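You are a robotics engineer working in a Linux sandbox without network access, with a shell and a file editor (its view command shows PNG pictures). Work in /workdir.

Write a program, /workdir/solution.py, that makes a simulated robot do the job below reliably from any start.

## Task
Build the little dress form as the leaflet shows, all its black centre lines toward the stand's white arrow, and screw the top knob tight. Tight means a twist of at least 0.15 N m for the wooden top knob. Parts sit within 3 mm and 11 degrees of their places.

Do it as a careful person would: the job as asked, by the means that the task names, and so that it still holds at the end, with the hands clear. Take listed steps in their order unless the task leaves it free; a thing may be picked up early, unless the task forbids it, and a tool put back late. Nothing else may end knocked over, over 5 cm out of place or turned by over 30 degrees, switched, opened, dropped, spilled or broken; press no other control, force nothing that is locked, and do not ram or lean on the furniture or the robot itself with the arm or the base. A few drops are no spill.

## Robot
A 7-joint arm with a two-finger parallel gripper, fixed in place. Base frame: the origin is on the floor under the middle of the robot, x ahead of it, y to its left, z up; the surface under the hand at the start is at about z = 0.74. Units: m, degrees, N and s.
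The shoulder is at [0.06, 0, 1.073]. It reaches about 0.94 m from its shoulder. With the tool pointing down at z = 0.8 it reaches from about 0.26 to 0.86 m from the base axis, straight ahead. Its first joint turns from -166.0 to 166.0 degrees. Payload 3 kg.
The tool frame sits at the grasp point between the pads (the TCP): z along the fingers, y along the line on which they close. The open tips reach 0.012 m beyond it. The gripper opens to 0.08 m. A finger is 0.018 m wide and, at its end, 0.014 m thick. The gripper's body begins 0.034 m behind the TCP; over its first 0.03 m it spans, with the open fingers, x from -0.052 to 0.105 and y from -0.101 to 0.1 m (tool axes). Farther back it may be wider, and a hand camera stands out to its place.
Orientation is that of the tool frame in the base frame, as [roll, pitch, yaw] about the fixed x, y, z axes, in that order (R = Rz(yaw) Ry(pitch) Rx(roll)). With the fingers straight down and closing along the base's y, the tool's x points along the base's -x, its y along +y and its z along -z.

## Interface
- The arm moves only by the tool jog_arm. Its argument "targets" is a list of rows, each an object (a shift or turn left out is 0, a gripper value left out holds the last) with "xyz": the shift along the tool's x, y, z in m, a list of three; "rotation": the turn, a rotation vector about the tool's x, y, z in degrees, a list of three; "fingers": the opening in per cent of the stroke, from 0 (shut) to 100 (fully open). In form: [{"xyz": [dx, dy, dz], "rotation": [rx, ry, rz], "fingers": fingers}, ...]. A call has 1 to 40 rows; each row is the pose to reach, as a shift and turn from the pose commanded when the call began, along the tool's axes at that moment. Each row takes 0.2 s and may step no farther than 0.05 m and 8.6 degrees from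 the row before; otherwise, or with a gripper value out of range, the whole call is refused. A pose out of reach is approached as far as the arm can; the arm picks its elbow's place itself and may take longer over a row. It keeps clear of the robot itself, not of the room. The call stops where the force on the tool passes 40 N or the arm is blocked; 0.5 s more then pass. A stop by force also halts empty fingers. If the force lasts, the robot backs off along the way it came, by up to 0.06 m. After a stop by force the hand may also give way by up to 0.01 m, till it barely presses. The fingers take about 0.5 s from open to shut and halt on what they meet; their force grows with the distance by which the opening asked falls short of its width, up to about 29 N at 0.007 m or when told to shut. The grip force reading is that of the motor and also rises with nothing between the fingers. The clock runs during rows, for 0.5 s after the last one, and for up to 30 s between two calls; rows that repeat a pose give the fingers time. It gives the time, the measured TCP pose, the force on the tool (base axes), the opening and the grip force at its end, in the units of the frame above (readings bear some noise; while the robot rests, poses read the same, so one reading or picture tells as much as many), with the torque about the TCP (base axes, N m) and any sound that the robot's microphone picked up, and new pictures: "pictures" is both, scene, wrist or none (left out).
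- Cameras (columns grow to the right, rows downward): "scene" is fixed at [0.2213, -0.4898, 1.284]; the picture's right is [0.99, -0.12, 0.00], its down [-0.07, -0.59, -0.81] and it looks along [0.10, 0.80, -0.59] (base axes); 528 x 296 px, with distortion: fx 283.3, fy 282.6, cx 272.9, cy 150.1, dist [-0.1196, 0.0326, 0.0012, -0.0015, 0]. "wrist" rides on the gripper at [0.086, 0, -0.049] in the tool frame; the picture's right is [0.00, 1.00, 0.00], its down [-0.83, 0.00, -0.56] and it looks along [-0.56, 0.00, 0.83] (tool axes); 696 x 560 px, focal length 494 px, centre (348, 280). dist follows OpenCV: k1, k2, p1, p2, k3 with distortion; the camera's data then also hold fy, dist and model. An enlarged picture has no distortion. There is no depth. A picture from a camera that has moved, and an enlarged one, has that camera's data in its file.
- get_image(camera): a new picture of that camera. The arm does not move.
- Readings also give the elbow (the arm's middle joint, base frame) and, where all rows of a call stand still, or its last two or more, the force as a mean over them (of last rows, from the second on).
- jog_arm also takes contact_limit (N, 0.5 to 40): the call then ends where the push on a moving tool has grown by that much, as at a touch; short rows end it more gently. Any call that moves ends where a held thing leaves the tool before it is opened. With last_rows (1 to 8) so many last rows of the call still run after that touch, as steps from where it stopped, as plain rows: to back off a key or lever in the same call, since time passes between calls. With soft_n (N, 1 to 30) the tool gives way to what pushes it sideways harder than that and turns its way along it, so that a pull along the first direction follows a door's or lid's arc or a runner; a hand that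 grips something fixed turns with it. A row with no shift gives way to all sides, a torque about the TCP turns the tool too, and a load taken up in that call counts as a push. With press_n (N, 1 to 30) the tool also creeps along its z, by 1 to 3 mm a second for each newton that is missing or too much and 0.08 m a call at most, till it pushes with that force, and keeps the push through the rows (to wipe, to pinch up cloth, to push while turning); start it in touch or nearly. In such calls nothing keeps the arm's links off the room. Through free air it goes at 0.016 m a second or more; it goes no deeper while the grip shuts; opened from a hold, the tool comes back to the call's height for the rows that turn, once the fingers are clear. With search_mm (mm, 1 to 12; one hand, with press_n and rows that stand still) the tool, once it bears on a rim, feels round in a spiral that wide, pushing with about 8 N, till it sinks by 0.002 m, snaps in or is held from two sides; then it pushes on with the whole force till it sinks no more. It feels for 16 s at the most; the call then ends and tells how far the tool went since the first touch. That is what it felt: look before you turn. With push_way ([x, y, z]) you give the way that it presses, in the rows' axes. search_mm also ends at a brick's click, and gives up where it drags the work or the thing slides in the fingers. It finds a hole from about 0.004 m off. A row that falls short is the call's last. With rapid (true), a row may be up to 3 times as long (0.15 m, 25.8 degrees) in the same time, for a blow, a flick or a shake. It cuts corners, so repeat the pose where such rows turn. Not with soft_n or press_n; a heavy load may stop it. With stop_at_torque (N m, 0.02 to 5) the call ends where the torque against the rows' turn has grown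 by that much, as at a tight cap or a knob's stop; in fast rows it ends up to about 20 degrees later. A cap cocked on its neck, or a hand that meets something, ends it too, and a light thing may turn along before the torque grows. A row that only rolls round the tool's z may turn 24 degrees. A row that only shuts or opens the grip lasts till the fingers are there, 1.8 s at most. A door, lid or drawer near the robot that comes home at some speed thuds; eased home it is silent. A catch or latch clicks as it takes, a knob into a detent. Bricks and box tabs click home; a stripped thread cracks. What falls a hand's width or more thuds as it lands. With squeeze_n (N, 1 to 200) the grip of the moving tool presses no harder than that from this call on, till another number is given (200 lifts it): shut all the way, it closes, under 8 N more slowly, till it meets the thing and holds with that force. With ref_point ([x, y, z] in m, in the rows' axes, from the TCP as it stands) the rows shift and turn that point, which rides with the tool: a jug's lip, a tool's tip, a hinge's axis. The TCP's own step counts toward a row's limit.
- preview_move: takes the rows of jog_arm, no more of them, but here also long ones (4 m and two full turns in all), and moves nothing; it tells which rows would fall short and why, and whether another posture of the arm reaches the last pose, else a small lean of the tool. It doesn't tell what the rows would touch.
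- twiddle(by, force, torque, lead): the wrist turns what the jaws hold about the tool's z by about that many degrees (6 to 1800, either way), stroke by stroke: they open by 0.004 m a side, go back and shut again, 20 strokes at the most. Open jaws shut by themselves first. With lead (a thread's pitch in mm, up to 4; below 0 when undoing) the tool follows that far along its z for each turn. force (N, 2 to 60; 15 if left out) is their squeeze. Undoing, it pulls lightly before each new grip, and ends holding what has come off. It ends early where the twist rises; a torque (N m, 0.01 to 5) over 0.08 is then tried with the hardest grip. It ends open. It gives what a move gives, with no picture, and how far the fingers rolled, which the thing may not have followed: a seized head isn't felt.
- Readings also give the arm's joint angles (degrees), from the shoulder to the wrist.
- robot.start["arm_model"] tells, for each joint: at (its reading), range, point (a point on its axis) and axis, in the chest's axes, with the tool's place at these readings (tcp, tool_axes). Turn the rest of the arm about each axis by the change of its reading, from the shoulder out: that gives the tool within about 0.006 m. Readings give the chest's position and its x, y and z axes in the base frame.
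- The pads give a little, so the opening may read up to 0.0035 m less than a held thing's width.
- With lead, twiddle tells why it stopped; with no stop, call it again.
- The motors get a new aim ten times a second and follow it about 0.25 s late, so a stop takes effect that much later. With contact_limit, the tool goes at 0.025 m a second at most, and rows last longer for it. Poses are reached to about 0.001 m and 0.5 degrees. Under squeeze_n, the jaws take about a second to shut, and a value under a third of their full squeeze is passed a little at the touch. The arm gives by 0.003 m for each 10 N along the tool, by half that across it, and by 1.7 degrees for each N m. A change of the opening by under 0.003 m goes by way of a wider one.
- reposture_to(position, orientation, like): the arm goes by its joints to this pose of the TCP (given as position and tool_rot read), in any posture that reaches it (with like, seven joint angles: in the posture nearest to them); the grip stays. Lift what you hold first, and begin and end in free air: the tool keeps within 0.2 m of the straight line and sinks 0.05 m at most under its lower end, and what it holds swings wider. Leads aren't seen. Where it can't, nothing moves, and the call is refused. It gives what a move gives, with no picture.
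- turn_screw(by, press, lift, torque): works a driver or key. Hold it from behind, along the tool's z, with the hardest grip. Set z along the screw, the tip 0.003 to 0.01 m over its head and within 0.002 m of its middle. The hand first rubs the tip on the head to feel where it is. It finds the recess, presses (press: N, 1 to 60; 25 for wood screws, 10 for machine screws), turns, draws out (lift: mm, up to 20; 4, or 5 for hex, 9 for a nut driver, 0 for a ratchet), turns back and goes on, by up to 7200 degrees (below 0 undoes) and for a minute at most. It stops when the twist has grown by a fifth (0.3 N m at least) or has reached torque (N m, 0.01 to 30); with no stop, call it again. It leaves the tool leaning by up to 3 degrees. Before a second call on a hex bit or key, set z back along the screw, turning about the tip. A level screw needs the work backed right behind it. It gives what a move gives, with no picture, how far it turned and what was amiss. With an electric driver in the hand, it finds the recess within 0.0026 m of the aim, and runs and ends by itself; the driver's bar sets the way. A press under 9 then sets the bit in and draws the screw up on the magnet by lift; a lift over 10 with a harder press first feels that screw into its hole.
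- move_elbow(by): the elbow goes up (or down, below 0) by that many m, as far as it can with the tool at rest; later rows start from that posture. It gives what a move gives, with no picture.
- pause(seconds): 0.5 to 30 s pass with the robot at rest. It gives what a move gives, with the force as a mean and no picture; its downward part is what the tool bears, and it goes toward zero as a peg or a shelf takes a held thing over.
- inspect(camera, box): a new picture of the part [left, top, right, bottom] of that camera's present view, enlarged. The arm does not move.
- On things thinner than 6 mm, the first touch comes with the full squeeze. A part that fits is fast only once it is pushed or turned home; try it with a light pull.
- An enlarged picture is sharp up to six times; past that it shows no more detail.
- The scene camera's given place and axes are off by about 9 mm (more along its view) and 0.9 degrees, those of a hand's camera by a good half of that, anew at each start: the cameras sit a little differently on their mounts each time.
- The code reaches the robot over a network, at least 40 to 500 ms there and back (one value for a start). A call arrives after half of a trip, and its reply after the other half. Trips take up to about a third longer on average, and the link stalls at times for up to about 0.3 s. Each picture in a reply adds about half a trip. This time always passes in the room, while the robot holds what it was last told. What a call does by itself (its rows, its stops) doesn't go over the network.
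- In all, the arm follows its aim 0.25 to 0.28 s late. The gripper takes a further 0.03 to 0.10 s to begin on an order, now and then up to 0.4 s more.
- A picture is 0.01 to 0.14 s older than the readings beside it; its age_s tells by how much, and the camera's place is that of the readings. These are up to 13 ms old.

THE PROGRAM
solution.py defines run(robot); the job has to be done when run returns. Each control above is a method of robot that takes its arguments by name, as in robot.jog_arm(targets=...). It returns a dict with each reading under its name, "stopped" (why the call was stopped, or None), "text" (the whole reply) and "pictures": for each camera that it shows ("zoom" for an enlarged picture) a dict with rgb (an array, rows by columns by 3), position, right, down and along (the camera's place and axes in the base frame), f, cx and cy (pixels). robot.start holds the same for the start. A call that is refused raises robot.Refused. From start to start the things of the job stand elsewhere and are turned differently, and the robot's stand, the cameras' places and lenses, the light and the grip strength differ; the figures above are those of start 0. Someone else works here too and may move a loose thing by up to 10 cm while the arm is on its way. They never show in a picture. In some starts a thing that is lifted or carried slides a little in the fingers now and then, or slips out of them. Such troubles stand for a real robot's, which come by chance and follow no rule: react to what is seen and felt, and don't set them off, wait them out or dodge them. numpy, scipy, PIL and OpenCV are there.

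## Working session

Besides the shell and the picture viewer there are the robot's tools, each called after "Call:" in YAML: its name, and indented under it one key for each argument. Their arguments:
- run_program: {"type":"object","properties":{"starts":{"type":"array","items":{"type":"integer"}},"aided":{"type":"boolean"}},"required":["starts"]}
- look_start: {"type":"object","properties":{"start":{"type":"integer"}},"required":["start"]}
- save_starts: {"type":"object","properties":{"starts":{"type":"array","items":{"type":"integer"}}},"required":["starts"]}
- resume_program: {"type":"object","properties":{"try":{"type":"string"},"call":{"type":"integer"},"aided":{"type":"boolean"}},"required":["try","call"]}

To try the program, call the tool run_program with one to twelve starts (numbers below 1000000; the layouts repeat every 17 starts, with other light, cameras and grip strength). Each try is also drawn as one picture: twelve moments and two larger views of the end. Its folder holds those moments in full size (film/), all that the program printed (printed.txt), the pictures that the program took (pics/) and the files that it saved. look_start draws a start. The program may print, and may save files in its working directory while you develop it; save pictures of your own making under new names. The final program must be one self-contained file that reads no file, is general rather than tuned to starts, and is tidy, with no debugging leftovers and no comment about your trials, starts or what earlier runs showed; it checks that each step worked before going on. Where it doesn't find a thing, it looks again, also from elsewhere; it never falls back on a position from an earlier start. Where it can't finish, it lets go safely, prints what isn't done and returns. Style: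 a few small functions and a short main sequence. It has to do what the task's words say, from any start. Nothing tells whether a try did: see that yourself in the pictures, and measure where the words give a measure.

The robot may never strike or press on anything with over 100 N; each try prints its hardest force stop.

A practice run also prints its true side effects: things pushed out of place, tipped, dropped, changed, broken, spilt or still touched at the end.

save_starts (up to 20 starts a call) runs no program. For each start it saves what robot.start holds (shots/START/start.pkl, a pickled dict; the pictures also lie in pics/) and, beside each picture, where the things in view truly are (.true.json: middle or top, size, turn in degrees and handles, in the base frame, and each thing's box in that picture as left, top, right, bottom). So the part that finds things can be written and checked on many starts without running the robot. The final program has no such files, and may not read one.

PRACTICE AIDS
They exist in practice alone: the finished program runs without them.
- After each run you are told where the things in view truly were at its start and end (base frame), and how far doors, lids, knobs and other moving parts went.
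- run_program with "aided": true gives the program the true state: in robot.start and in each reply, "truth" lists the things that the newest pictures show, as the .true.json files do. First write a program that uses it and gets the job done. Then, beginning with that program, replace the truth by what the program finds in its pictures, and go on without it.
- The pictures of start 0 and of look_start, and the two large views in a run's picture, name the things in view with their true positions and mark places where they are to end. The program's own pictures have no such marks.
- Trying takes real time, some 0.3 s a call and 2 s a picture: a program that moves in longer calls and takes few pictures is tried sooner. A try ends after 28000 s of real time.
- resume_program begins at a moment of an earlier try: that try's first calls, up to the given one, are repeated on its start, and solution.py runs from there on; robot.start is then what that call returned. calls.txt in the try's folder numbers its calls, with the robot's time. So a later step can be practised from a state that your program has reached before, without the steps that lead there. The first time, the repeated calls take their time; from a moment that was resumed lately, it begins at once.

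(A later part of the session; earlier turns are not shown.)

```bash
cd /workdir && cat src/h_plan.py
```

```text
# ---------------------------------------------------------------- choosing grips and ways

LEANS = (0, -8, 8, -15, 15, -22, 22, -28, 28, -35, 35, -42, 42)
SLANTS = (-22, -28, -35, -15, -42, -8, 0)
COMPROMISES = ((12 * MM, LEANS[:3], SLANTS[:3]), (8 * MM, LEANS[:7], SLANTS[:5]), (ROOM, LEANS[:9], SLANTS))
SIDESTEPS = ((12, 0), (2, 0), (2, 55), (2, -55))
LIFT, HIGH_TRAVEL_Z, STUD_Z = 0.045, 1.19, TABLE_Z + 249 * MM
SHORT_SLIDE, LONGEST_SLIDE, PEG_LENGTH = 0.03, 0.094, 0.02
LOW_LIFTS = (0.012, 0.028, 0.055)
ANY_TURN = (0, 45, -45, 90, -90, 135, -135)


def pinched(shape, grip):
    """Where a shape begins and ends between the pads, along the tool's y."""
    x, y, z = apply(inverse(grip), shape.cloud).T
    inside = y[(abs(x) < 9 * MM) & (z > -14 * MM) & (z < 11 * MM)]
    return np.array([inside.min(), inside.max()] if len(inside) else [0, 0])


def opening(shape, grip):
    """How far the fingers open for a grip."""
    return np.ptp(pinched(shape, grip)) + 0.016


def holds(part, leans):
    """Poses of the tool in a thing's axes, with the fingers' lowest corner at the height that the part calls for."""
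    return [hand_pose(MM * np.array([part.middle, 0, part.fingertips + toward(abs(lean)) @ [12, 9, 0]]), heading, lean)
            for lean in leans for heading in part.headings]


def lying_holds(bench, name, leans, spot=None):
    """Level grips on a part that has fallen over, along it or at one spot. A section on its edge is taken by its faces."""
    thing = bench.things[name]
    front, _, top = thing.pose[:3, :3].T
    across = front if tilt(thing.pose) > 135 else top if name in SLABS else np.cross(UP, top)
    site = upright(thing.middle if spot is None else spot, max(thing.cloud[:, 2].min(), TABLE_Z), bearing(across))
    length, height = np.ptp(apply(inverse(site), thing.cloud), axis=0)[1:]
    heights = (0.3, 0.55) if name in SLABS else (0.07,) if name in ARMS else (0.07, 0.3)
    for lean, up, along in itertools.product(leans, heights, (0, -0.16, 0.16, -0.32, 0.32) if spot is None else [0]):
        for pose in holds(Part(0, up * height / MM, ACROSS), [lean]):
            tool = site @ frame([0, along * length, 0]) @ pose
            grip = inverse(thing.pose) @ tool
            grip = grip @ frame([0, pinched(thing.shape, grip).mean(), 0])
            gap = opening(thing.shape, grip)
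            room = box_distance(np.vstack([HAND_BOXES, finger_boxes(gap)]), apply(inverse(grip), thing.shape.cloud))
            if apply(tool, HAND_CORNERS)[:, 2].min() > TABLE_Z + ROOM and gap > 0.028 and room > 4 * MM:
                yield grip


def threading_grips(name, leans, slants):
    """Grips for a part, each with how far over its seat the hand must let it go.

    The palm stops on the stud. A slanted hand, set off a little, takes the post between its body
    and its camera instead, and so can follow the low parts much farther down.
    """
    part = PARTS[name]
    over_seat = STUD_Z - TABLE_Z - part.seat * MM
    grips = [(grip, over_seat - grip[2, 3] - 0.027) for grip in holds(part, [0] if name == 'knob' else leans)]
    if grips[0][1] > SHORT_SLIDE:
        grips[:0] = [(frame(MM * toward(-slant) @ [19, -34, 0] * toward(heading_of(grip)) + 0.009 * toward(heading_of(grip))) @ grip,
                      over_seat - grip[2, 3] - (85.5 - 0.26 * slant) * MM) for slant in slants for grip in holds(part, [slant])]
    return [(grip, max(slide, 3.5 * MM * (name in RINGS))) for grip, slide in grips if slide < LONGEST_SLIDE]


def dragging_holds(bench, name):
    """Poses of the closed fingers on top of a thing."""
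    thing = bench.things[name]
    if name in ('stand', 'arm rest', 'knob', *ARMS):
        return []
    if name == 'ring rest':
        return holds(PARTS[name], LEANS[:5])
    top = max(z for x, y, z in apply(inverse(thing.pivot), thing.cloud) if np.hypot(x, y) < 0.015)
    return [inverse(thing.pose) @ thing.pivot @ pose for pose in holds(Part(0, top / MM, ANY), LEANS)]


def lifting_holds(bench, name):
    """Grips for lifting a thing: the stand's are on what sticks out at its top, the arm rest's also lean sideways."""
    part = PARTS[name]
    if name in RINGS:
        return holds(Part(0, 0.3, ANY), [0])
    if bench.has_fallen(name):
        return list(lying_holds(bench, name, LEANS))
    if name == 'stand' and bench.is_fitted('knob'):
        part = replace(PARTS['knob'], fingertips=PARTS['knob'].seat + PARTS['knob'].fingertips)
    elif name == 'stand':
        part = replace(part, fingertips=max(part.fingertips, 2 + PARTS[next(itertools.filterfalse(bench.is_fitted, STEPS))].seat))
    rolls = (0, 6, -6) if name == 'arm rest' else [] if name == 'ring rest' else [0]
    return [grip @ frame(turn=[roll, 0, 0]) for roll in rolls for grip in holds(part, LEANS)]


class Space:
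    """The free space for the hand at a thing, among all other things but those ignored; the fingers are open unless `shut`."""

    def __init__(self, bench, name, ignored=(), shut=False):
        self.name, self.shape, self.shut = name, bench.whole(name).shape, shut
        self.load = self.shape.cloud[::5]
        self.travel_z = HIGH_TRAVEL_Z if name in ARMS or bench.has_fallen(name) else TRAVEL_Z
        self.cloud = np.vstack([bench.fixtures] + [thing.cloud for thing in bench.others(*bench.group(name), *ignored)])
        self.cloud = self.cloud[np.argsort(self.cloud[:, 2])]
        self.tree = cKDTree(self.cloud, balanced_tree=False)

    def room_around(self, points):
        return self.tree.query(points, distance_upper_bound=FAR)[0].min()

    def is_clear(self, poses, grip, need, loaded=False):
        """Whether the hand, ready for that grip, has that much room at these poses; if loaded, the thing too."""
        gap = 0 if self.shut else opening(self.shape, grip)
        for pose in poses:
            cloud = self.cloud[np.searchsorted(self.cloud[:, 2], pose[2, 3] - 0.03 - 0.0012 * (180 - tilt(pose))):]
            if any(room < need for room in clearances(pose, gap, cloud)):
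                return False
            if loaded and self.room_around(apply(pose @ inverse(grip), self.load)) < need - 2 * MM:
                return False
        return True

    def way(self, pose, grip, need):
        """Waypoints from the hold on the thing at that pose up to the travel height; None if there is no room."""
        at, lifted = pose @ grip, raised(pose @ grip, LIFT)
        if self.is_clear([at, lifted, raised(at, LIFT / 3), raised(lifted, -LIFT / 3)], grip, need):
            for step in SIDESTEPS if self.name in ARMS else [(0, 0)]:
                beside = frame(MM * pose[:3, :2] @ step * [1, 1, 0]) @ lifted
                onward = [beside, *way_up(beside, self.travel_z)]
                if self.is_clear([beside, *through(onward)], grip, need, self.name in STEPS):
                    return [at, lifted, *onward]
        return None


@dataclass
class Fitting:
    """A grip, the room that it has, the number of the seat, how far over it the grip ends, and the ways up from both ends."""
    grip: np.ndarray
    need: float
    seat: int
    slide: float
    way_in: list
    way_out: list = None


def over_stud(seat, grip):
    """The pose of a part just over the stud, tipped so far that it does not hide the stand from the camera."""
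    tip = frame(turn=[0, min(0, lean_of(grip) + 22), 0])
    return at_height(seat, STUD_Z + 0.02) @ grip @ tip @ inverse(grip)


def releases(shape, grip, fall_cost):
    """Ways to let a part go over the origin, each with its cost: how far the part is from upright, and from the table."""
    fingers = [corner for box in finger_boxes(opening(shape, grip)) for corner in itertools.product(*box.T)]
    for lean, roll in [(lean, 0) for lean in range(-60, 61, 4)] + [(0, roll) for roll in (-46, -40, 40, 46)]:
        tool = hand_pose((0, 0, 0), 0, lean) @ frame(turn=[roll, 0, 0])
        part = tool @ inverse(grip)
        standing = -apply(part, shape.cloud[::5])[:, 2].min()
        height = max(standing, 7 * MM - apply(tool, HAND_CORNERS)[:, 2].min(), 3 * MM - apply(tool, fingers)[:, 2].min())
        yield max(tilt(part), 8) + fall_cost * (height - standing) / MM + 0.05 * abs(lean), raised(part, height)


def open_spots(bench, space):
    """The places on the table with the most room around them."""
    spots = [around_robot(radius, angle, TABLE_Z) for radius in (0.38, 0.45, 0.52, 0.59) for angle in range(5, 96, 6)]
    spots = [spot for spot in spots if bench.table.holds([spot + 0.08 * toward(angle) for angle in ANY])]
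    return sorted(spots, key=lambda spot: -space.tree.query(spot + 0.02 * UP)[0])[:12]


def rightings(bench, name):
    """The grips with which a fallen part can be put back on its rest, or else turned toward upright; best first."""
    thing, space = bench.things[name], Space(bench, name)
    if name in RINGS:
        places = [place @ frame(turn=[0, 0, turn]) for place in bench.rest_places(name) for turn in ANY]
        options = [(grip, places) for grip in lifting_holds(bench, name)]
    elif name in ARMS:
        grips = lying_holds(bench, name, (-40, -45, -35, -50, -30, 27, -25), apply(thing.pose, MM * np.array([17, 0, 3])))
        places = [raised(place @ inverse(HANGING), PEG_LENGTH) for place in bench.rest_places(name)]
        options = [(grip, places) for grip in grips if abs(lean_of(inverse(HANGING) @ grip)) < 66 and grip[2, 2] < 0]
    else:
        costs = sorted(((*min(releases(thing.shape, grip, 0.25 if name in SLABS else 1.2), key=lambda option: option[0]), grip)
                        for grip in lying_holds(bench, name, range(-60, 61, 6))), key=lambda option: option[0])
        sites = [upright(spot, TABLE_Z, heading) for spot in open_spots(bench, space) for heading in ANY[::2]]
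        options = [(grip, [site @ pose for site in sites]) for cost, pose, grip in costs if cost < costs[0][0] + 7]
    for grip, places in options:
        ways = ((number, space.way(place, grip, ROOM)) for number, place in enumerate(places))
        for number, way in itertools.islice(filter(lambda option: option[1], ways), 1):
            yield Fitting(grip, ROOM, number, 0, way)


def seatings(bench, name, compromises=COMPROMISES):
    """The grips with which a part can be brought to a seat, best first."""
    space, seats = Space(bench, name, [] if name in ARMS else bench.group('stand')), list(enumerate(bench.seats(name)))
    for need, leans, slants in compromises:
        grips = [(grip, 0) for grip in holds(PARTS[name], leans)] if name in ARMS else threading_grips(name, leans, slants)
        for grip, slide in grips:
            for number, seat in sorted(seats, key=lambda option: abs(Posture(option[1] @ grip).last_joint + 120)):
                entry = seat if name in ARMS else raised(over_stud(seat, grip), -LIFT)
                if space.is_clear([raised(seat, slide) @ grip], grip, need) and (way := space.way(entry, grip, need)):
                    yield Fitting(grip, need, number, slide, way)
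                    break


def next_moves(bench, name, compromises=COMPROMISES):
    return rightings(bench, name) if bench.has_fallen(name) else seatings(bench, name, compromises)


def fittings(bench, name, options, least=ROOM):
    """Those of the options with which the part can also be picked up."""
    space = Space(bench, name, ['ring rest'] if name in RINGS else [])
    for option in options:
        if way := space.way(bench.things[name].pose, option.grip, max(least, option.need)):
            yield replace(option, way_out=way)


def other_places(bench, space, turns):
    """Free places on the table for a thing, the nearest first."""
    name, thing = space.name, bench.things[space.name]
    for radius in (0, 0.02, 0.04, 0.06, 0.08, 0.1, 0.13, 0.16, 0.2, 0.24, 0.28, 0.33, 0.39, 0.46):
        for turn, angle in itertools.product(turns, ANY[::1 if radius > 0.07 else 2 if radius else len(ANY)]):
            place = frame(radius * toward(polar(thing.pose)[1] + 180 + angle)) @ thing.spun(turn)
            points = apply(place, space.load)
            if (radius or turn) and bench.table.holds(points) and space.room_around(points) > (0.02 if name == 'stand' else 0.012):
                yield place


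@dataclass
class Shift:
    """A thing, the hold on it, the way up from there, how high it is lifted (0: dragged) and its new place."""
    name: str
    hold: np.ndarray
    way: list
    lift: float
    place: np.ndarray


def landing(place, hold):
    """Where to aim a thing for it to stand at that place: fingers that are rolled tip it, which swings its foot aside."""
    tool = place @ hold
    return frame((TABLE_Z - tool[2, 3]) * tool[2, 1] * tool[:3, 1] * [1, 1, 0]) @ place


def shifts_to(place, start, space, options, lifts):
    """The shifts to that place for which there is room, from the holds that have a way up at the start."""
    for hold, way in options:
        aim = landing(place, hold)
        for lift in lifts if space.way(aim, hold, ROOM) else []:
            if space.is_clear(through([raised(aim @ hold, lift), raised(start @ hold, lift)]), hold, ROOM, True):
                yield Shift(space.name, hold, way, lift, place)


def plan_shift(bench, name, suits, screen=lambda later: True):
    """The shift to the nearest place that passes the quick screening and suits; None if there is none."""
    start, later = bench.things[name].pose, bench.copy()
    allowed = {'stand': [0], 'arm rest': np.subtract([0, 20, -20], bench.turn_from_home(name))}.get(name, ANY_TURN)
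    for grips, lifts, turns in ((lifting_holds, LOW_LIFTS, allowed), (dragging_holds, [0], [0])):
        space = Space(bench, name, shut=grips is dragging_holds)
        options = ((hold, space.way(start, hold, need)) for need in (0.012, ROOM) for hold in grips(bench, name))
        options = list(itertools.islice(((hold, way) for hold, way in options if way), 6))
        for place in other_places(bench, space, turns) if options else []:
            later.put(name, place)
            if screen(later) and (shift := next(shifts_to(place, start, space, options, lifts), None)) and suits(later):
                return shift
    return None


def can_lift(bench, name, need, ignored=()):
    space = Space(bench, name, ignored)
    return any(space.way(bench.things[name].pose, hold, need) for hold in lifting_holds(bench, name))


def plan_room(bench, name):
    """The shift of a part, or of a rest, that makes room to take the part; None if there is none."""
    options, fallen = list(next_moves(bench, name, COMPROMISES[-1:])), bench.has_fallen(name)
    if fallen and not can_lift(bench, name, ROOM) and can_lift(bench, name, ROOM, bench.group('arm rest')):
        return plan_shift(bench, 'arm rest', lambda later: can_lift(later, name, ROOM))
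    if options:
        spare = ROOM if fallen else 8 * MM
        return plan_shift(bench, bench.carriers.get(name, name), lambda later: any(fittings(later, name, options, spare)))
    return plan_shift(bench, 'arm rest', lambda later: any(rightings(later, name))) if fallen and name in ARMS else None


def has_elbow_room(bench, farthest):
    """Whether the stand is well within reach, and the hand can turn round above it."""
    stand = bench.things['stand']
    return 0.33 < polar(stand.pose)[0] < farthest and np.linalg.norm((bench.hand.walls - stand.place)[:, :2], axis=1).min() > 0.125


def can_take(bench, name, least):
    """Whether there is room to fit a part, at once or after a shift; for a fallen one, to lift it."""
    if bench.has_fallen(name):
        return can_lift(bench, name, least, bench.group('arm rest'))
    return any(fittings(bench, name, seatings(bench, name, COMPROMISES[-1:]), least)) or bool(plan_room(bench, name))


def leaves_room(bench, least, excused):
    """Whether the growing form leaves the hand room to fit all parts, but for a number that are excused."""
    later, stages = bench.copy(), []
    for name in itertools.filterfalse(bench.is_fitted, STEPS):
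        if bench.is_found(name):
            stages.append((distance(bench.things[name].pose, bench.things['stand'].pose), name, later.copy()))
        later.things[name].pose, later.carriers[name] = later.seats(name)[0], 'stand'
    stuck = (name for _, name, stage in sorted(stages) if not can_take(stage, name, least))
    return len(list(itertools.islice(stuck, excused + 1))) <= excused
```

```bash
cd /workdir && cat src/i_job.py src/z_run.py
```

```text
# ---------------------------------------------------------------- handling the things

SQUARE_POST_TOP = 224


def come_down(hand, way):
    hand.travel(way[-1])
    hand.move(*way[-2:0:-1])


def reach_for(bench, name, hold, way, gap):
    """Brings the fingers onto or around a thing, after a close look whether it still lies as it did."""
    hand = bench.hand
    hand.open(max(gap, 0.06))
    come_down(hand, way)
    views = [hand.look()]
    if bench.carriers.get(name) == 'arm rest':
        bench.confirm('arm rest', views)
    if not bench.confirm(name, views, facings=FACINGS[name] if name in STEPS and not bench.has_fallen(name) else (0,)):
        raise Setback(f'the {name} is no longer where it was')
    goal = bench.things[name].pose @ hold
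    if abs(wrap(heading_of(goal) - heading_of(hand.pose))) > 20:
        raise Setback(f'the {name} faces another way')
    hand.open(gap)
    hand.settle(raised(goal, LIFT))
    if hand.lower(goal[2, 3] + 2 * MM, 4) > 3 * MM:
        raise Setback(f'the fingers met something on their way to the {name}')
    hand.settle(goal)


def pick(bench, name, grip, way):
    """Takes hold of a thing, which the fingers centre; gives its pose in the tool's axes."""
    shape = bench.whole(name).shape
    reach_for(bench, name, grip, way, opening(shape, grip))
    bench.hand.grip(np.ptp(pinched(shape, grip)))
    bench.loosen(name)
    held = inverse(bench.hand.pose) @ bench.things[name].pose
    return frame([0, -apply(held, grip[:3, 3])[1], 0]) @ held


def let_go(hand):
    """Opens the fingers and lifts them clear."""
    hand.open(hand.gap + 0.017 * hand.holding)
    hand.move(raised(hand.pose, LIFT))


def drag(bench, shift):
    """Draws a thing over the cloth under the closed fingers."""
    hand, goal = bench.hand, shift.place @ shift.hold
    reach_for(bench, shift.name, shift.hold, shift.way, 0)
    way = (goal[:3, 3] - hand.pose[:3, 3]) * [1, 1, 0]
    shares = [0] * 3 + list(np.linspace(0, 1, int(np.linalg.norm(way) / 0.008) + 2))
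    hand.follow([frame(share * way) @ hand.pose for share in shares], press_n=5, push_way=hand.down)
    hand.move(raised(hand.pose, LIFT))


def lift_over(bench, shift):
    """Lifts a thing a little and sets it down at another place."""
    hand = bench.hand
    pick(bench, shift.name, shift.hold, shift.way)
    start = hand.pose
    hand.move(raised(start, shift.lift), raised(landing(shift.place, shift.hold) @ shift.hold, shift.lift))
    hand.set_down(start[2, 3])
    let_go(hand)


def carry_out(bench, shift):
    """Shifts a thing as planned, and looks where everything is then."""
    if shift is None:
        raise Setback('there is no room to take hold of it')
    bench.homes.setdefault(shift.name, bench.things[shift.name].pose)
    (lift_over if shift.lift else drag)(bench, shift)
    bench.put(shift.name, shift.place)
    bench.found.add(shift.name)
    bench.survey()


def place_stand(bench):
    """Moves the stand, if it is too far off or in the way of a part."""
    for excused in range(3):
        if has_elbow_room(bench, 0.765) and leaves_room(bench, ROOM, excused):
            return
        if shift := plan_shift(bench, 'stand', lambda later: leaves_room(later, 8 * MM, excused),
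                               lambda later: has_elbow_room(later, 0.73)):
            return carry_out(bench, shift)


def choose_fitting(bench, name, attempt):
    """How to take and fit a part, shifted first if need be; each further attempt gets another grip, if there is one."""
    for _ in range(4):
        if options := list(itertools.islice(fittings(bench, name, next_moves(bench, name)), attempt + 1)):
            return options[-1]
        carry_out(bench, plan_room(bench, name))
    raise Setback('there is still no room to take hold of it')


def bring_home(bench, name):
    """Returns a rest that had to be shifted far."""
    if not bench.is_home(name):
        carry_out(bench, plan_shift(bench, name, lambda later: later.is_home(name, 0.03)))
        if not bench.is_home(name):
            raise Setback('it is not back in its place')


def aim(bench, name, held, seat):
    """Looks where the form stands and whether the part has slid in the fingers; gives the tool's pose for the seat."""
    hand, part, stand = bench.hand, bench.things[name], bench.things['stand'].pose
    view = hand.look()
    part.pose = hand.pose @ held
    bench.confirm(name, [view], (0, 0, 10, 0, 0, 0), hand_pose(hand.pose[:3, 3], heading_of(hand.pose)))
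    bench.found.add(name)
    stand_is_there = bench.confirm('stand', [view])
    bench.loosen(name)
    if not stand_is_there:
        raise Setback('the stand is no longer where it was')
    if distance(stand, bench.things['stand'].pose) < 1.5 * MM:
        bench.put('stand', stand)
    return raised(bench.seats(name)[seat] @ inverse(held), max(0, (hand.pose @ held)[2, 3] - part.place[2]))


def thread(bench, name, fitting, held):
    """Lowers a part over the stud, by feel, as far as the hand can follow it."""
    hand = bench.hand
    come_down(hand, fitting.way_in)
    goal = aim(bench, name, held, fitting.seat)
    lowest = (bench.seats(name)[fitting.seat] @ inverse(held))[2, 3] + fitting.slide
    hand.settle(raised(goal, STUD_Z + 0.011 - TABLE_Z - PARTS[name].seat * MM))
    for _ in range(3):
        left = hand.lower(lowest)
        if name == 'knob':
            return start_thread(hand)
        if left > 2 * MM:
            hand.feel_in()
        if not 2 * MM < hand.pose[2, 3] - lowest < left - 5 * MM:
            break
    if (hand.pose[2, 3] - goal[2, 3]) / MM > max(8, SQUARE_POST_TOP - PARTS[name].seat):
        raise Setback('it does not go onto the post')


def start_thread(hand):
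    """Turns the knob on the stud without letting go, till a light pull no longer lifts it."""
    for _ in range(3):
        start = hand.pose
        hand.follow([start @ frame(turn=[0, 0, angle]) for angle in range(15, 121, 15)], press_n=3)
        height = hand.pose[2, 3]
        hand.follow([raised(hand.pose, 3.5 * MM)] * 3)
        if hand.pose[2, 3] - height < 1.3 * MM:
            return hand.follow([raised(hand.pose, -2.5 * MM)])
        hand.move(raised(start, 3 * MM))
        hand.feel_in()
    raise Setback('its thread does not take')


def screw_tight(bench):
    """Turns the knob between the fingers till the twist is well over what is asked."""
    hand = bench.hand
    hand.holding = False
    for _ in range(6):
        bench.tight = 'torque asked for' in (hand.call('twiddle', by=1800, lead=1.0, torque=0.25) or '')
        if bench.tight:
            return let_go(hand)
        if hand.gap < 4 * MM:
            break
    raise Setback('it does not come tight')


def retighten(bench):
    """Goes on with a knob that was left loose on the stud."""
    for fitting in itertools.islice(seatings(bench, 'knob'), 1):
        bench.hand.open(opening(SHAPES['knob'], fitting.grip))
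        come_down(bench.hand, fitting.way_in)
        bench.hand.settle(raised(bench.seats('knob')[fitting.seat] @ fitting.grip, 3 * MM))
        screw_tight(bench)
        return check_seat(bench, 'knob', fitting.seat)
    raise Setback('there is no room to take hold of it')


def peg_in(hand, goal, hole):
    """Feels a peg into its hole and rocks it there to get it home; returns by how much it is still short."""
    held, pivot = inverse(goal) @ hole, raised(hole, -4 * MM)
    hand.settle(raised(goal, PEG_LENGTH + 0.01))
    if hand.lower(goal[2, 3] - MM) > PEG_LENGTH - 4 * MM:
        hand.feel_in()
    for rocking in (-4, -4, 12, None):
        left = (hand.pose @ held)[2, 3] - hole[2, 3]
        if left > PEG_LENGTH - (4 if rocking else 7) * MM:
            raise Setback('its peg does not go into the hole')
        if left < 2 * MM or rocking is None:
            return left
        hand.follow([pivot @ frame(turn=[0, angle, 0]) @ inverse(pivot) @ hand.pose for angle in np.linspace(0, rocking, 20)],
                    press_n=4, push_way=hand.down)


def press_home(bench, name, hole):
    """Presses on an arm's hook with the closed fingers, till its peg is all the way in."""
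    hand, space = bench.hand, Space(bench, name, shut=True)
    ways = (space.way(hole, hand_pose([2 * MM, 0, 17 * MM], heading, lean), ROOM) for lean in LEANS[:7] for heading in (180, 0))
    for way in itertools.islice(filter(None, ways), 1):
        hand.rise()
        hand.open(0)
        come_down(hand, way)
        hand.settle(raised(way[0], PEG_LENGTH))
        hand.follow([hand.pose] * 20, press_n=4, push_way=hand.down)
        hand.move(*way[1:])


def hang(bench, name, goal, hole):
    """Hangs the arm in the fingers into a hole; `goal` is the tool's pose for that."""
    left = peg_in(bench.hand, goal, hole)
    let_go(bench.hand)
    if left > 2 * MM:
        press_home(bench, name, hole)


def check_seat(bench, name, seat):
    """Looks whether the part sits in its place, from another side too if it does not seem to."""
    stand, views = bench.things['stand'], []
    for headings in [None] if name in ARMS else ([heading_of(bench.hand.pose)], None):
        views += bench.look_from(close_views(stand, headings))
        if bench.confirm_on(name, 'stand', bench.seats(name)[seat] @ sag(name), views):
            return
    raise Setback('it does not sit in its place')


def put_back(bench, name, way, held):
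    """Returns the part in the fingers to where it was taken from."""
    hand = bench.hand
    hand.move(raised(hand.pose, LIFT))
    hand.rise(way[-1][2, 3])
    come_down(hand, way)
    if name in ARMS and tilt(way[0] @ held) < 30:
        hang(bench, name, way[0], way[0] @ held)
    else:
        hand.set_down(way[0][2, 3])
        let_go(hand)


def deliver(bench, name, fitting, held):
    """Takes the part in the fingers to its seat, and leaves it there."""
    hand = bench.hand
    if name in ARMS:
        hand.move(raised(hand.pose, LIFT))
        if hand.reading['contact_force'][2] < -2.2:
            hand.lower(fitting.way_out[0][2, 3] - MM, 6)
            let_go(hand)
            raise Setback('its rest comes up with it')
        hand.move(*fitting.way_out[2:])
        come_down(hand, fitting.way_in)
        hang(bench, name, aim(bench, name, held, fitting.seat), bench.seats(name)[fitting.seat])
    else:
        hand.move(raised(hand.pose, LIFT), *fitting.way_out[2:])
        thread(bench, name, fitting, held)
        screw_tight(bench) if name == 'knob' else let_go(hand)


def start_peg(hand, goal):
    """Pokes about with a peg till it sinks into its hole, as far as the fingers that hold it let it."""
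    rim = raised(goal, PEG_LENGTH)
    hand.settle(raised(rim, 0.012))
    width = hand.gap
    for x, y in sorted(itertools.product(range(-3, 4), repeat=2), key=np.linalg.norm)[:37]:
        if hand.gap < width - MM:
            raise Setback('it is turning in the fingers')
        hand.settle(frame(MM * np.array([1.3 * x, 1.3 * y, 4])) @ rim)
        hand.follow([raised(hand.pose, -MM * row) for row in range(1, 14)], contact_limit=2)
        if hand.pose[2, 3] < rim[2, 3] - 4 * MM:
            return
        hand.move(raised(hand.pose, 4 * MM))
    raise Setback('its peg does not go into the hole')


def set_upright(bench, name, fitting, held):
    """Turns the fallen part in the fingers and lets it tip onto its foot; an arm is hung on its rest."""
    hand = bench.hand
    hand.move(raised(hand.pose, LIFT), *fitting.way_out[2:])
    come_down(hand, fitting.way_in)
    if name in ARMS:
        hole = bench.rest_places(name)[fitting.seat] @ inverse(HANGING)
        start_peg(hand, hole @ inverse(held))
        let_go(hand)
        hand.move(*fitting.way_in[2:])
        press_home(bench, name, hole)
    else:
        hand.set_down(fitting.way_in[0][2, 3])
        hand.open(hand.gap + 0.017)
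        hand.move(hand.pose @ frame([0, 0, -LIFT]), *fitting.way_in[2:])
    raise Setback('it had fallen over and has been turned')


def install(bench, name, attempt):
    """Takes a part to its place on the form."""
    if attempt or name == STEPS[0]:
        place_stand(bench)
    fitting = choose_fitting(bench, name, attempt)
    carry = set_upright if bench.has_fallen(name) else deliver
    held = pick(bench, name, fitting.grip, fitting.way_out)
    fitting.way_out[0] = bench.hand.pose
    try:
        carry(bench, name, fitting, held)
    except Setback:
        if bench.hand.holding:
            put_back(bench, name, fitting.way_out, held)
        raise
    check_seat(bench, name, fitting.seat)


def withdraw(hand):
    """Lets go and lifts the hand clear of everything."""
    try:
        hand.open(min(0.08, hand.gap + 0.016) if hand.holding else hand.gap + MM)
        hand.rise()
        hand.open()
    except Setback as setback:
        print(f'The hand could not be lifted: {setback}')


def complete(bench, name):
    """Fits a part or returns a rest, looking over the table anew after each setback; tells whether it is done."""
    for attempt in range(9):
        try:
            if attempt or bench.fixtures is None:
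                bench.survey()
            if not (bench.is_found(name) and bench.is_found('stand')):
                print(f'{name}: it, or the stand, is not to be seen')
                return False
            if name in RESTS:
                bring_home(bench, name)
            elif not bench.is_fitted(name):
                install(bench, name, attempt)
            elif name == 'knob' and not bench.tight:
                retighten(bench)
            return True
        except Setback as setback:
            print(f'{name}: {setback}')
            withdraw(bench.hand)
    return False


def run(robot):
    bench = Bench(Hand(robot))
    done = list(itertools.takewhile(lambda name: complete(bench, name), STEPS))
    for rest in RESTS:
        if not bench.is_home(rest) and not complete(bench, rest):
            print(f'Not done: the {rest} is not back in its place.')
    withdraw(bench.hand)
    print('The dress form is built.' if len(done) == len(STEPS) else f'Not done: {", ".join(STEPS[len(done):])}.')
```

```bash
cd /workdir && cat dev/trace.py dev/core.py dev/r10.py dev/show.sh dev/brief.sh dev/build.sh dev/x_slip.py
```

```text
# ================= dev tracing (not part of the final program)
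import pickle as _pickle, time as _time, traceback as _traceback
_LOG = {'views': [], 'events': [], 'calls': []}
_NAMES = {'hip section': 'hip', 'waist section': 'waist', 'rib section': 'rib', 'chest section': 'chest', 'shoulder section': 'shoulder', 'neck section': 'neck', 'wooden top knob': 'knob', 'form stand': 'stand', 'brass seat ring': 'brass ring', 'steel neck ring': 'steel ring', 'ring rest': 'ring rest', 'arm rest': 'arm rest', 'padded arm': 'arm'}
_TRUTH = []
def _p(pose): return f"({pose[0,3]*1e3:.1f},{pose[1,3]*1e3:.1f},{pose[2,3]*1e3:.1f}) yaw {bearing(pose[:,0]):.1f} tilt {tilt(pose):.1f}"
def _err(name, pose):
    c = [t for t in _TRUTH if _NAMES.get(t['name']) == ('arm' if name in ARMS else name)]
    if not c: return ''
    mid = apply(pose, [16.6 * MM if name in ARMS else 0, 0, -.065 if name in ARMS else 0])
    t = min(c, key=lambda t: np.hypot(*(mid[:2] - t['centre'][:2])))
    z = t['foot_top_z'][1] - .007 if name in ARMS else t['foot_top_z'][0]
    return f" | err {np.round((mid[:2] - t['centre'][:2]) * 1e3, 1)} dz {(pose[2,3]-z)*1e3:.1f} dyaw {wrap(bearing(pose[:,0]) - t['yaw'] + (0 if 'rest' in name or name in ARMS else 90)):.1f} ttilt {t['tilt']}"
_call0, _look0, _confirm0, _survey0, _run0, _cal0, _rec0 = Hand.call, Hand.look, Bench.confirm, Bench.survey, run, Bench.calibrate, Bench.recognise
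_N, _M0 = [0], []
def _call(self, control, **a):
    _N[0] += 1
    try: return _call0(self, control, **a)
    finally:
        r = self.reading; _LOG['calls'].append((control, a, {k: v for k, v in r.items() if k not in ('pictures', 'truth')}))
        if 'pictures' in a or (control == 'jog_arm' and len(a) == 1 and not r['stopped'] and 'heard' not in r['text'] and a['targets'][0].get('fingers') != 0): pass
        else: print(f"    #{_N[0]} t={r['t']:.0f} {control} { {k: v for k, v in a.items() if k not in ('targets', 'push_way')} } p={np.round(np.array(r['position'])*1e3,1).tolist()} F={r['contact_force']} M={r['moment']} gap={r['finger_gap']} j7={r['joint angles'][6]} {r.get('heard', '')} stop={(r['stopped'] or '').split('; the commanded')[0].replace('the force on the tool changed by as much as was asked', 'contact')}")
def _look(self):
    v = _look0(self); pic = self.reading['pictures']['wrist']; v.number = len(_LOG['views']); _M0.append(self.mount)
    if self.reading.get('truth') is not None: _TRUTH[:] = self.reading['truth']
    _LOG['views'].append(dict(pic={**pic, 'rgb': cv2.imencode('.jpg', pic['rgb'], [cv2.IMWRITE_JPEG_QUALITY, 97, cv2.IMWRITE_JPEG_SAMPLING_FACTOR, cv2.IMWRITE_JPEG_SAMPLING_FACTOR_444])[1]}, pose=self.pose, gap=self.gap, mount=self.mount, call=_N[0], truth=self.reading.get('truth'), seen=np.packbits(v.seen)))
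    _LOG['views'][-1]['tooled'] = True
    return v
def _state(self): return dict(poses={n: t.pose for n, t in self.things.items()}, carriers=dict(self.carriers), found=set(self.found), mount=self.hand.mount, homes=dict(self.homes))
_RESUME, _init0 = [], Bench.__init__
def _init(self, hand):
    _init0(self, hand)
    for st in sorted(_RESUME, key=lambda st: np.abs(np.subtract(st['joints'], hand.reading['joint angles'])).sum())[:1]:
        if np.abs(np.subtract(st['joints'], hand.reading['joint angles'])).sum() > 25: _RESUME.clear(); break
        print('RESUME', st['tag'])
        self.carriers, self.found, self.homes, hand.mount, hand.calibrated = dict(st['carriers']), set(st['found']), dict(st['homes']), st['mount'], True
        for n, p in st['poses'].items(): self.things[n].pose = p
        self.table = Table.__new__(Table); self.table.pose, self.table.size = st['table']; hand.walls = self.table.walls(); self.tight = self.is_fitted('knob')
Bench.__init__ = _init
_adjust0, _LAST = adjust, [None]
def adjust(things, *a, **k):
    _LAST[0] = things; return _adjust0(things, *a, **k)
_bf0 = best_facing
def best_facing(*a):
    t = _bf0(*a); _LAST[0] = [t]; return t
_co0 = carry_out
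def carry_out(b, s):
    if s: print('SHIFT', s.name, _p(b.things[s.name].pose), '->', _p(s.place), 'lift', s.lift, 'lean', round(180-tilt(s.hold)))
    _co0(b, s); print('SHIFTED', _p(b.things[s.name].pose))
_cf0 = choose_fitting
def choose_fitting(b, n, a):
    f = _cf0(b, n, a); print('FIT', n, 'lean', round(-np.degrees(np.arcsin(f.grip[2, 0]))), 'heading', round(heading_of(f.grip)), 'need', f.need, 'slide', round(f.slide*1e3), *(['RIGHT', round(lean_of(f.way_out[0])), '->', round(lean_of(f.way_in[0])), _p(f.way_in[0] @ inverse(f.grip))] if b.has_fallen(n) else [])); return f
def _confirm(self, name, views, *a, **k):
    before = _state(self); ok = _confirm0(self, name, views, *a, **k); t = _LAST[0][0]
    d = inverse(before['poses'][name]) @ t.pose
    _LOG['events'].append(dict(kind='confirm', name=name, views=[v.number for v in views], args=(a, k), before=before, pose=t.pose, ok=ok))
    print(f"  e{len(_LOG['events'])-1} #{_N[0]} confirm {name} v{[v.number for v in views][-3:]} {'ok' if ok else 'NO'} {t.agreement:.2f} {_p(t.pose)} step {np.round(d[:3,3]*1e3,1)} {np.round(turn_of(d),1)}{_err(name, t.pose)}")
    return ok
def _cal(self, things, views, stages):
    _cal0(self, things, views, stages); m = inverse(_M0[0]) @ self.hand.mount
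    print('  mount', np.round(m[:3, 3] * 1e3, 2), np.round(turn_of(m), 2), len(views), 'views', [round(float(t.agreement), 2) for t in things])
def _rec(self, views):
    m = _rec0(self, views); print('  missing', m); return m
def _survey(self):
    n = len(_LOG['views']); t0 = _time.process_time()
    try: _survey0(self)
    finally: _LOG['events'].append(dict(kind='survey', views=list(range(n, len(_LOG['views']))), before=_state(self)))
    print(f'  e{len(_LOG["events"])-1} survey {_time.process_time()-t0:.0f}s table', _p(self.table.pose), self.table.size.round(3))
_ss0 = Bench.seek_stray
def _ss(self, name, views):
    _ss0(self, name, views); print('STRAY', name, name in self.found, _p(self.things[name].pose), 'mid', np.round(self.things[name].middle * 1e3))
    for t in _TRUTH:
        if _NAMES.get(t['name']) == ('arm' if name in ARMS else name): print('   truth', t['centre'], t['tilt'])
Bench.seek_stray = _ss
_str0 = Hand.straighten
def _str(self):
    r = self.reading
    try: _str0(self)
    finally:
        if self.reading is not r: _N[0] += 1; _LOG['calls'].append(('reposture_to', {}, {k: v for k, v in self.reading.items() if k not in ('pictures', 'truth')}))
        elif abs(r['joint angles'][2]) > 18: _N[0] += 1; _LOG['calls'].append(('refused', {}, _LOG['calls'][-1][2])); print('    reposture refused', r['joint angles'])
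Hand.straighten = _str
Hand.call, Hand.look, Bench.confirm, Bench.survey, Bench.calibrate, Bench.recognise = _call, _look, _confirm, _survey, _cal, _rec
def run(robot):
    _LOG['start'] = {k: v for k, v in robot.start.items() if k != 'pictures'}
    try: _run0(robot)
    except Exception: _traceback.print_exc(); print('CRASH', _traceback.format_exc()[-600:])
    print(' ' * 2500)
    _pickle.dump(_LOG, open('log.pkl', 'wb'))
import os; os.environ['OMP_NUM_THREADS']=os.environ['OPENBLAS_NUM_THREADS']='1'
import sys, glob, time; sys.path.insert(0,'/workdir/dev')
_m=sys.modules['__main__']
for _f in sorted(glob.glob('/workdir/src/*.py')): exec(compile(open(_f).read(),_f,'exec'),_m.__dict__)
cv2.setNumThreads(1)
from data import load, pickle, packed
from mont import mont
from multiprocessing import Pool
def mkview(pic, mount=np.eye(4), blind=True):
    g=np.eye(4); g[:3,:3]=Rotation.from_matrix(np.column_stack([pic['right'],pic['down'],pic['along']])).as_matrix(); g[:3,3]=pic['position']
    v=View(tones(pic['rgb']),np.ones(pic['rgb'].shape[:2],np.uint8),g@mount,pic['f'],np.array([pic['cx'],pic['cy']])-.5); v.rgb=pic['rgb']; v.given=g
    if blind and pic['f']<500: v.seen[420:,:190]=0; v.seen[420:,500:]=0
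    return v
def rect(v,T,half,res):
    x,y=np.meshgrid(np.arange(-half[0],half[0],res)+res/2,-(np.arange(-half[1],half[1],res)+res/2))
    return cv2.remap(v.rgb,v.pixels(apply(T,np.stack([x,y,0*x],-1))).astype('f4'),None,cv2.INTER_CUBIC)
def grid(im,n):
    im=np.clip(im*(230/np.percentile(im,98)),0,255).astype('u1')[:,:,::-1].copy(); H,W=im.shape[:2]
    for k in range(W//2%n,W,n): im[::4,k]=(255,255,255) if k!=W//2 else (0,0,255)
    for k in range(H//2%n,H,n): im[k,::4]=(255,255,255) if k!=H//2 else (0,0,255)
    return im
def overlay(v,things,size=None,crop=True,up=2,around=()):
    im=np.clip(v.rgb*(230/np.percentile(v.rgb,98)),0,255).astype('u1')[:,:,::-1]; im=cv2.resize(im,None,fx=up,fy=up,interpolation=cv2.INTER_CUBIC); P=[]
    im[cv2.resize(v.seen,None,fx=up,fy=up)==0]//=2
    for t in things:
        w=View(None,np.ones((560*up,696*up),'u1'),v.camera,v.focal*up,(v.centre+.5)*up-.5)
        d,h=draw([t]+[o for o in [*things,*around] if o is not t],w,1); s,n=outline(cv2.GaussianBlur(d,(0,0),.7),np.isfinite(h))
        if len(s): im[s[::2,1],s[::2,0]]=(255,0,255); P.append(s)
    if crop and P:
        P=np.vstack(P); c=(P.min(0)+P.max(0))//2; r=int(np.ptp(P,axis=0).max()*.55)+10
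        im=cv2.getRectSubPix(im,(2*r,2*r),(float(c[0]),float(c[1])))
    return cv2.resize(im,(size,size),interpolation=cv2.INTER_AREA if im.shape[0]>size else cv2.INTER_CUBIC) if size else im
NAMES={'hip section':'hip','waist section':'waist','rib section':'rib','chest section':'chest','shoulder section':'shoulder','neck section':'neck','wooden top knob':'knob','form stand':'stand','brass seat ring':'brass ring','steel neck ring':'steel ring','ring rest':'ring rest','arm rest':'arm rest'}
def true_pose(t):
    return upright(t['centre'],t['foot_top_z'][0],t['yaw']-(0 if 'rest' in t['name'] else 90))
def chart(T):
    im=np.dstack([T.covered*200,T.bare*120+T.inside*50,T.covered*200]).astype('u1')
    for p,r in blobs_in(T.covered): cv2.circle(im,(int((p[0]+.6)/CELL),int((p[1]+.7)/CELL)),int(r/CELL),(0,255,255))
    return im[::-1][:400,40:].copy()
def getlog(d):
    if isinstance(d,int): d=sorted(glob.glob(f'/workdir/runs/01[23]_start{d}'))[-1]
    elif not d.startswith('/'): d='/workdir/runs/'+d
    return pickle.load(open(d+'/log.pkl','rb'))
def logview(L,i,mount=None):
    r=L['views'][i]; v=mkview({**r['pic'],'rgb':cv2.imdecode(r['pic']['rgb'],1)},r['mount'] if mount is None else mount,False)
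    if r.get('tooled'): v.camera=r['pose']@(r['mount'] if mount is None else mount)
    v.seen=np.unpackbits(r['seen']).reshape(560,696); v.number=i; v.tool=r['pose']; return v
def logtruth(L,idx):
    T={}
    for i in idx:
        for t in L['views'][i]['truth'] or []:
            if t['name']=='padded arm': T.setdefault('arms',{})[t['yaw']]=t
            else: T[NAMES.get(t['name'],t['name'])]=t
    return T
class NoHand:
    def __init__(s,m): s.mount=m; s.gap=.08; s.calibrated=True
def logbench(st):
    b=Bench(NoHand(st['mount'])); b.carriers=dict(st['carriers']); b.found=set(st['found'])
    for n,p in st['poses'].items(): b.things[n].pose=p
    return b
def surveyed(s):
    L=getlog(s); e=L['events'][0]; b=logbench(e['before']); V=[logview(L,i,b.hand.mount) for i in e['views']]
    return b,V,logtruth(L,e['views'])
def evpic(L,k,size=420,raw=False):
    e=L['events'][k]; b=logbench(e['before']); t=b.whole(e['name']); t.pose=e['pose']; out=[]
    for i in e['views'][-3:]:
        v=logview(L,i); out.append(overlay(v,[t],size,around=b.others(*b.group(e['name']))))
        if raw: out.append(cv2.resize(overlay(v,[],None,False,1),(size,size)))
    return out
def P(r): return frame(r['position'],Rotation.from_euler('xyz',r['tool_rot'],degrees=True).as_rotvec(degrees=True))
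def plot(series,lo,hi,step,W=1400,H=300):
    im=np.full((H,W,3),255,'u1'); cols=[(255,0,0),(0,150,0),(0,0,255),(0,160,230),(200,0,200),(0,0,0),(200,200,0)]
    for y in np.arange(lo,hi+1e-9,step): k=int((hi-y)/(hi-lo)*(H-1)); im[k]=200; cv2.putText(im,f'{y:g}',(0,k),0,.4,(0,0,0))
    for i,(n,s) in enumerate(series.items()):
        cv2.polylines(im,[np.c_[np.linspace(30,W,len(s)),(hi-np.array(s))/(hi-lo)*(H-1)].astype('i4')],False,cols[i]); cv2.putText(im,n,(60+i*120,14),0,.5,cols[i])
    return im
def postures(d):
    L=getlog(d); R=[r for c,_,r in L['calls']]; J=np.array([r['joint angles'] for r in R]); az=np.array([polar(P(r))[1] for r in R]); rr=np.array([polar(P(r))[0] for r in R])
    off=np.array([(np.array(r['elbow'])-ARM_ROOT)@toward(z+90) for r,z in zip(R,az)])*1e3; pj=np.array([Posture(P(r)).last_joint for r in R])
    return plot({'j1-az':J[:,0]-az,'j2':J[:,1],'j3':J[:,2],'elbow mm':off,'j7-model':wrap(J[:,6]-pj),'az':az},-150,150,50)
def fk(am,q):
    T=np.eye(4)
    for a,p,ax,v in zip(am['at'],am['point'],am['axis'],q): T=T@frame(p)@frame(turn=np.array(ax)*(v-a))@frame(-np.array(p))
    E=np.eye(4); E[:3,:3]=np.array(am['tool_axes']).T; E[:3,3]=am['tcp']; return frame([0,0,1.073])@T@E
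# first-survey regression
exec(open('/workdir/dev/core.py').read())
def one(s):
    b0,V,T=surveyed(s); b=Bench(b0.hand); t0=time.time(); ok=b.recognise(V); o=[]
    for n in b.standing():
        if n in T:
            d=inverse(true_pose(T[n]))@b.things[n].pose; e=np.linalg.norm(d[:2,3])*1e3; y=wrap(bearing(d[:,0])*(2 if 'rest' in n and n=='arm rest' else 1))
            if e>2.5 or (abs(y)>6 and n not in ROUND): o.append(f'{n} {e:.1f}mm {y:.0f}deg')
    print(s,ok,len(b.carriers),f'{time.time()-t0:.0f}s',o,flush=True)
for s in range(34,51): one(s)
#!/bin/bash
# show.sh run pattern : compact log
grep -v "^  e.*v\[[0-9]*, .* ok \|^ *$\|missing True" /workdir/runs/$1/printed.txt | sed -e 's/ confirm//; s/ tilt 0.0//; s/ ttilt 0$//; s/jog_arm //; s/ M=\[[^]]*\]//; s/ stop=$//; s/stopped in row//; s/  */ /g' | cut -c1-${W:-190}
#!/bin/bash
for d in /workdir/runs/$1*; do echo "== $(basename $d)"; grep -E "^(SHIFT|CRASH|Not done|The |[a-z ]+: )|NO 0|stop=.*(40|force on|blocked|left the|short|reach|gave up|slid)" $d/printed.txt | sed -e 's/ confirm//; s/ tilt 0.0//; s/ ttilt 0$//; s/jog_arm //; s/ M=\[[^]]*\]//; s/stopped in row//; s/  */ /g' | cut -c1-${W:-170}; done
#!/bin/bash
# build.sh [dev [extra.py ...]]   (dev/state.py RUN:CALL... writes dev/states.py for resume_program)
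cd /workdir; cat src/*.py > solution.py
if [ "$1" = dev ]; then shift; cat dev/trace.py "$@" >> solution.py; fi
python3 -m py_compile solution.py && wc -l solution.py; rm -rf __pycache__

_SLIP, _DUE = {}, [None]
_deliver0, _call1, _run1 = deliver, Hand.call, _run0
def deliver(bench, name, fitting, held):
    _DUE[0] = _SLIP.pop(name, None)
    try: _deliver0(bench, name, fitting, held)
    finally: _DUE[0] = None
def _slipcall(self, control, **a):
    if _DUE[0] is not None and self.holding and control == 'jog_arm' and list(a) == ['targets'] and 'xyz' in a['targets'][0]:
        rows = a['targets']
        if _DUE[0] < len(rows) or len(rows) < 3 and self.pose[2, 3] > 1.0:
            k = min(_DUE[0], len(rows) - 1); _DUE[0] = None; print('FORCED SLIP')
            _call1(self, control, targets=[{**r, 'fingers': min(100, self.gap / 0.0008 + 12)} if i >= k else r for i, r in enumerate(rows[:k + 3])])
            return _call1(self, control, targets=[{'fingers': 0}])
        _DUE[0] -= len(rows)
    return _call1(self, control, **a)
Hand.call = _slipcall
def _run0(robot):
    rng = np.random.default_rng(int(abs(robot.start['position'][0]) * 1e5 + abs(robot.start['pictures']['wrist']['f']) * 100))
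    for group in (SLABS, SLABS, ('knob', 'steel ring', 'brass ring', 'neck'), ARMS):
        _SLIP[str(rng.choice(group))] = int(rng.integers(5, 24))
    print('SLIPS', _SLIP)
    _run1(robot)
```

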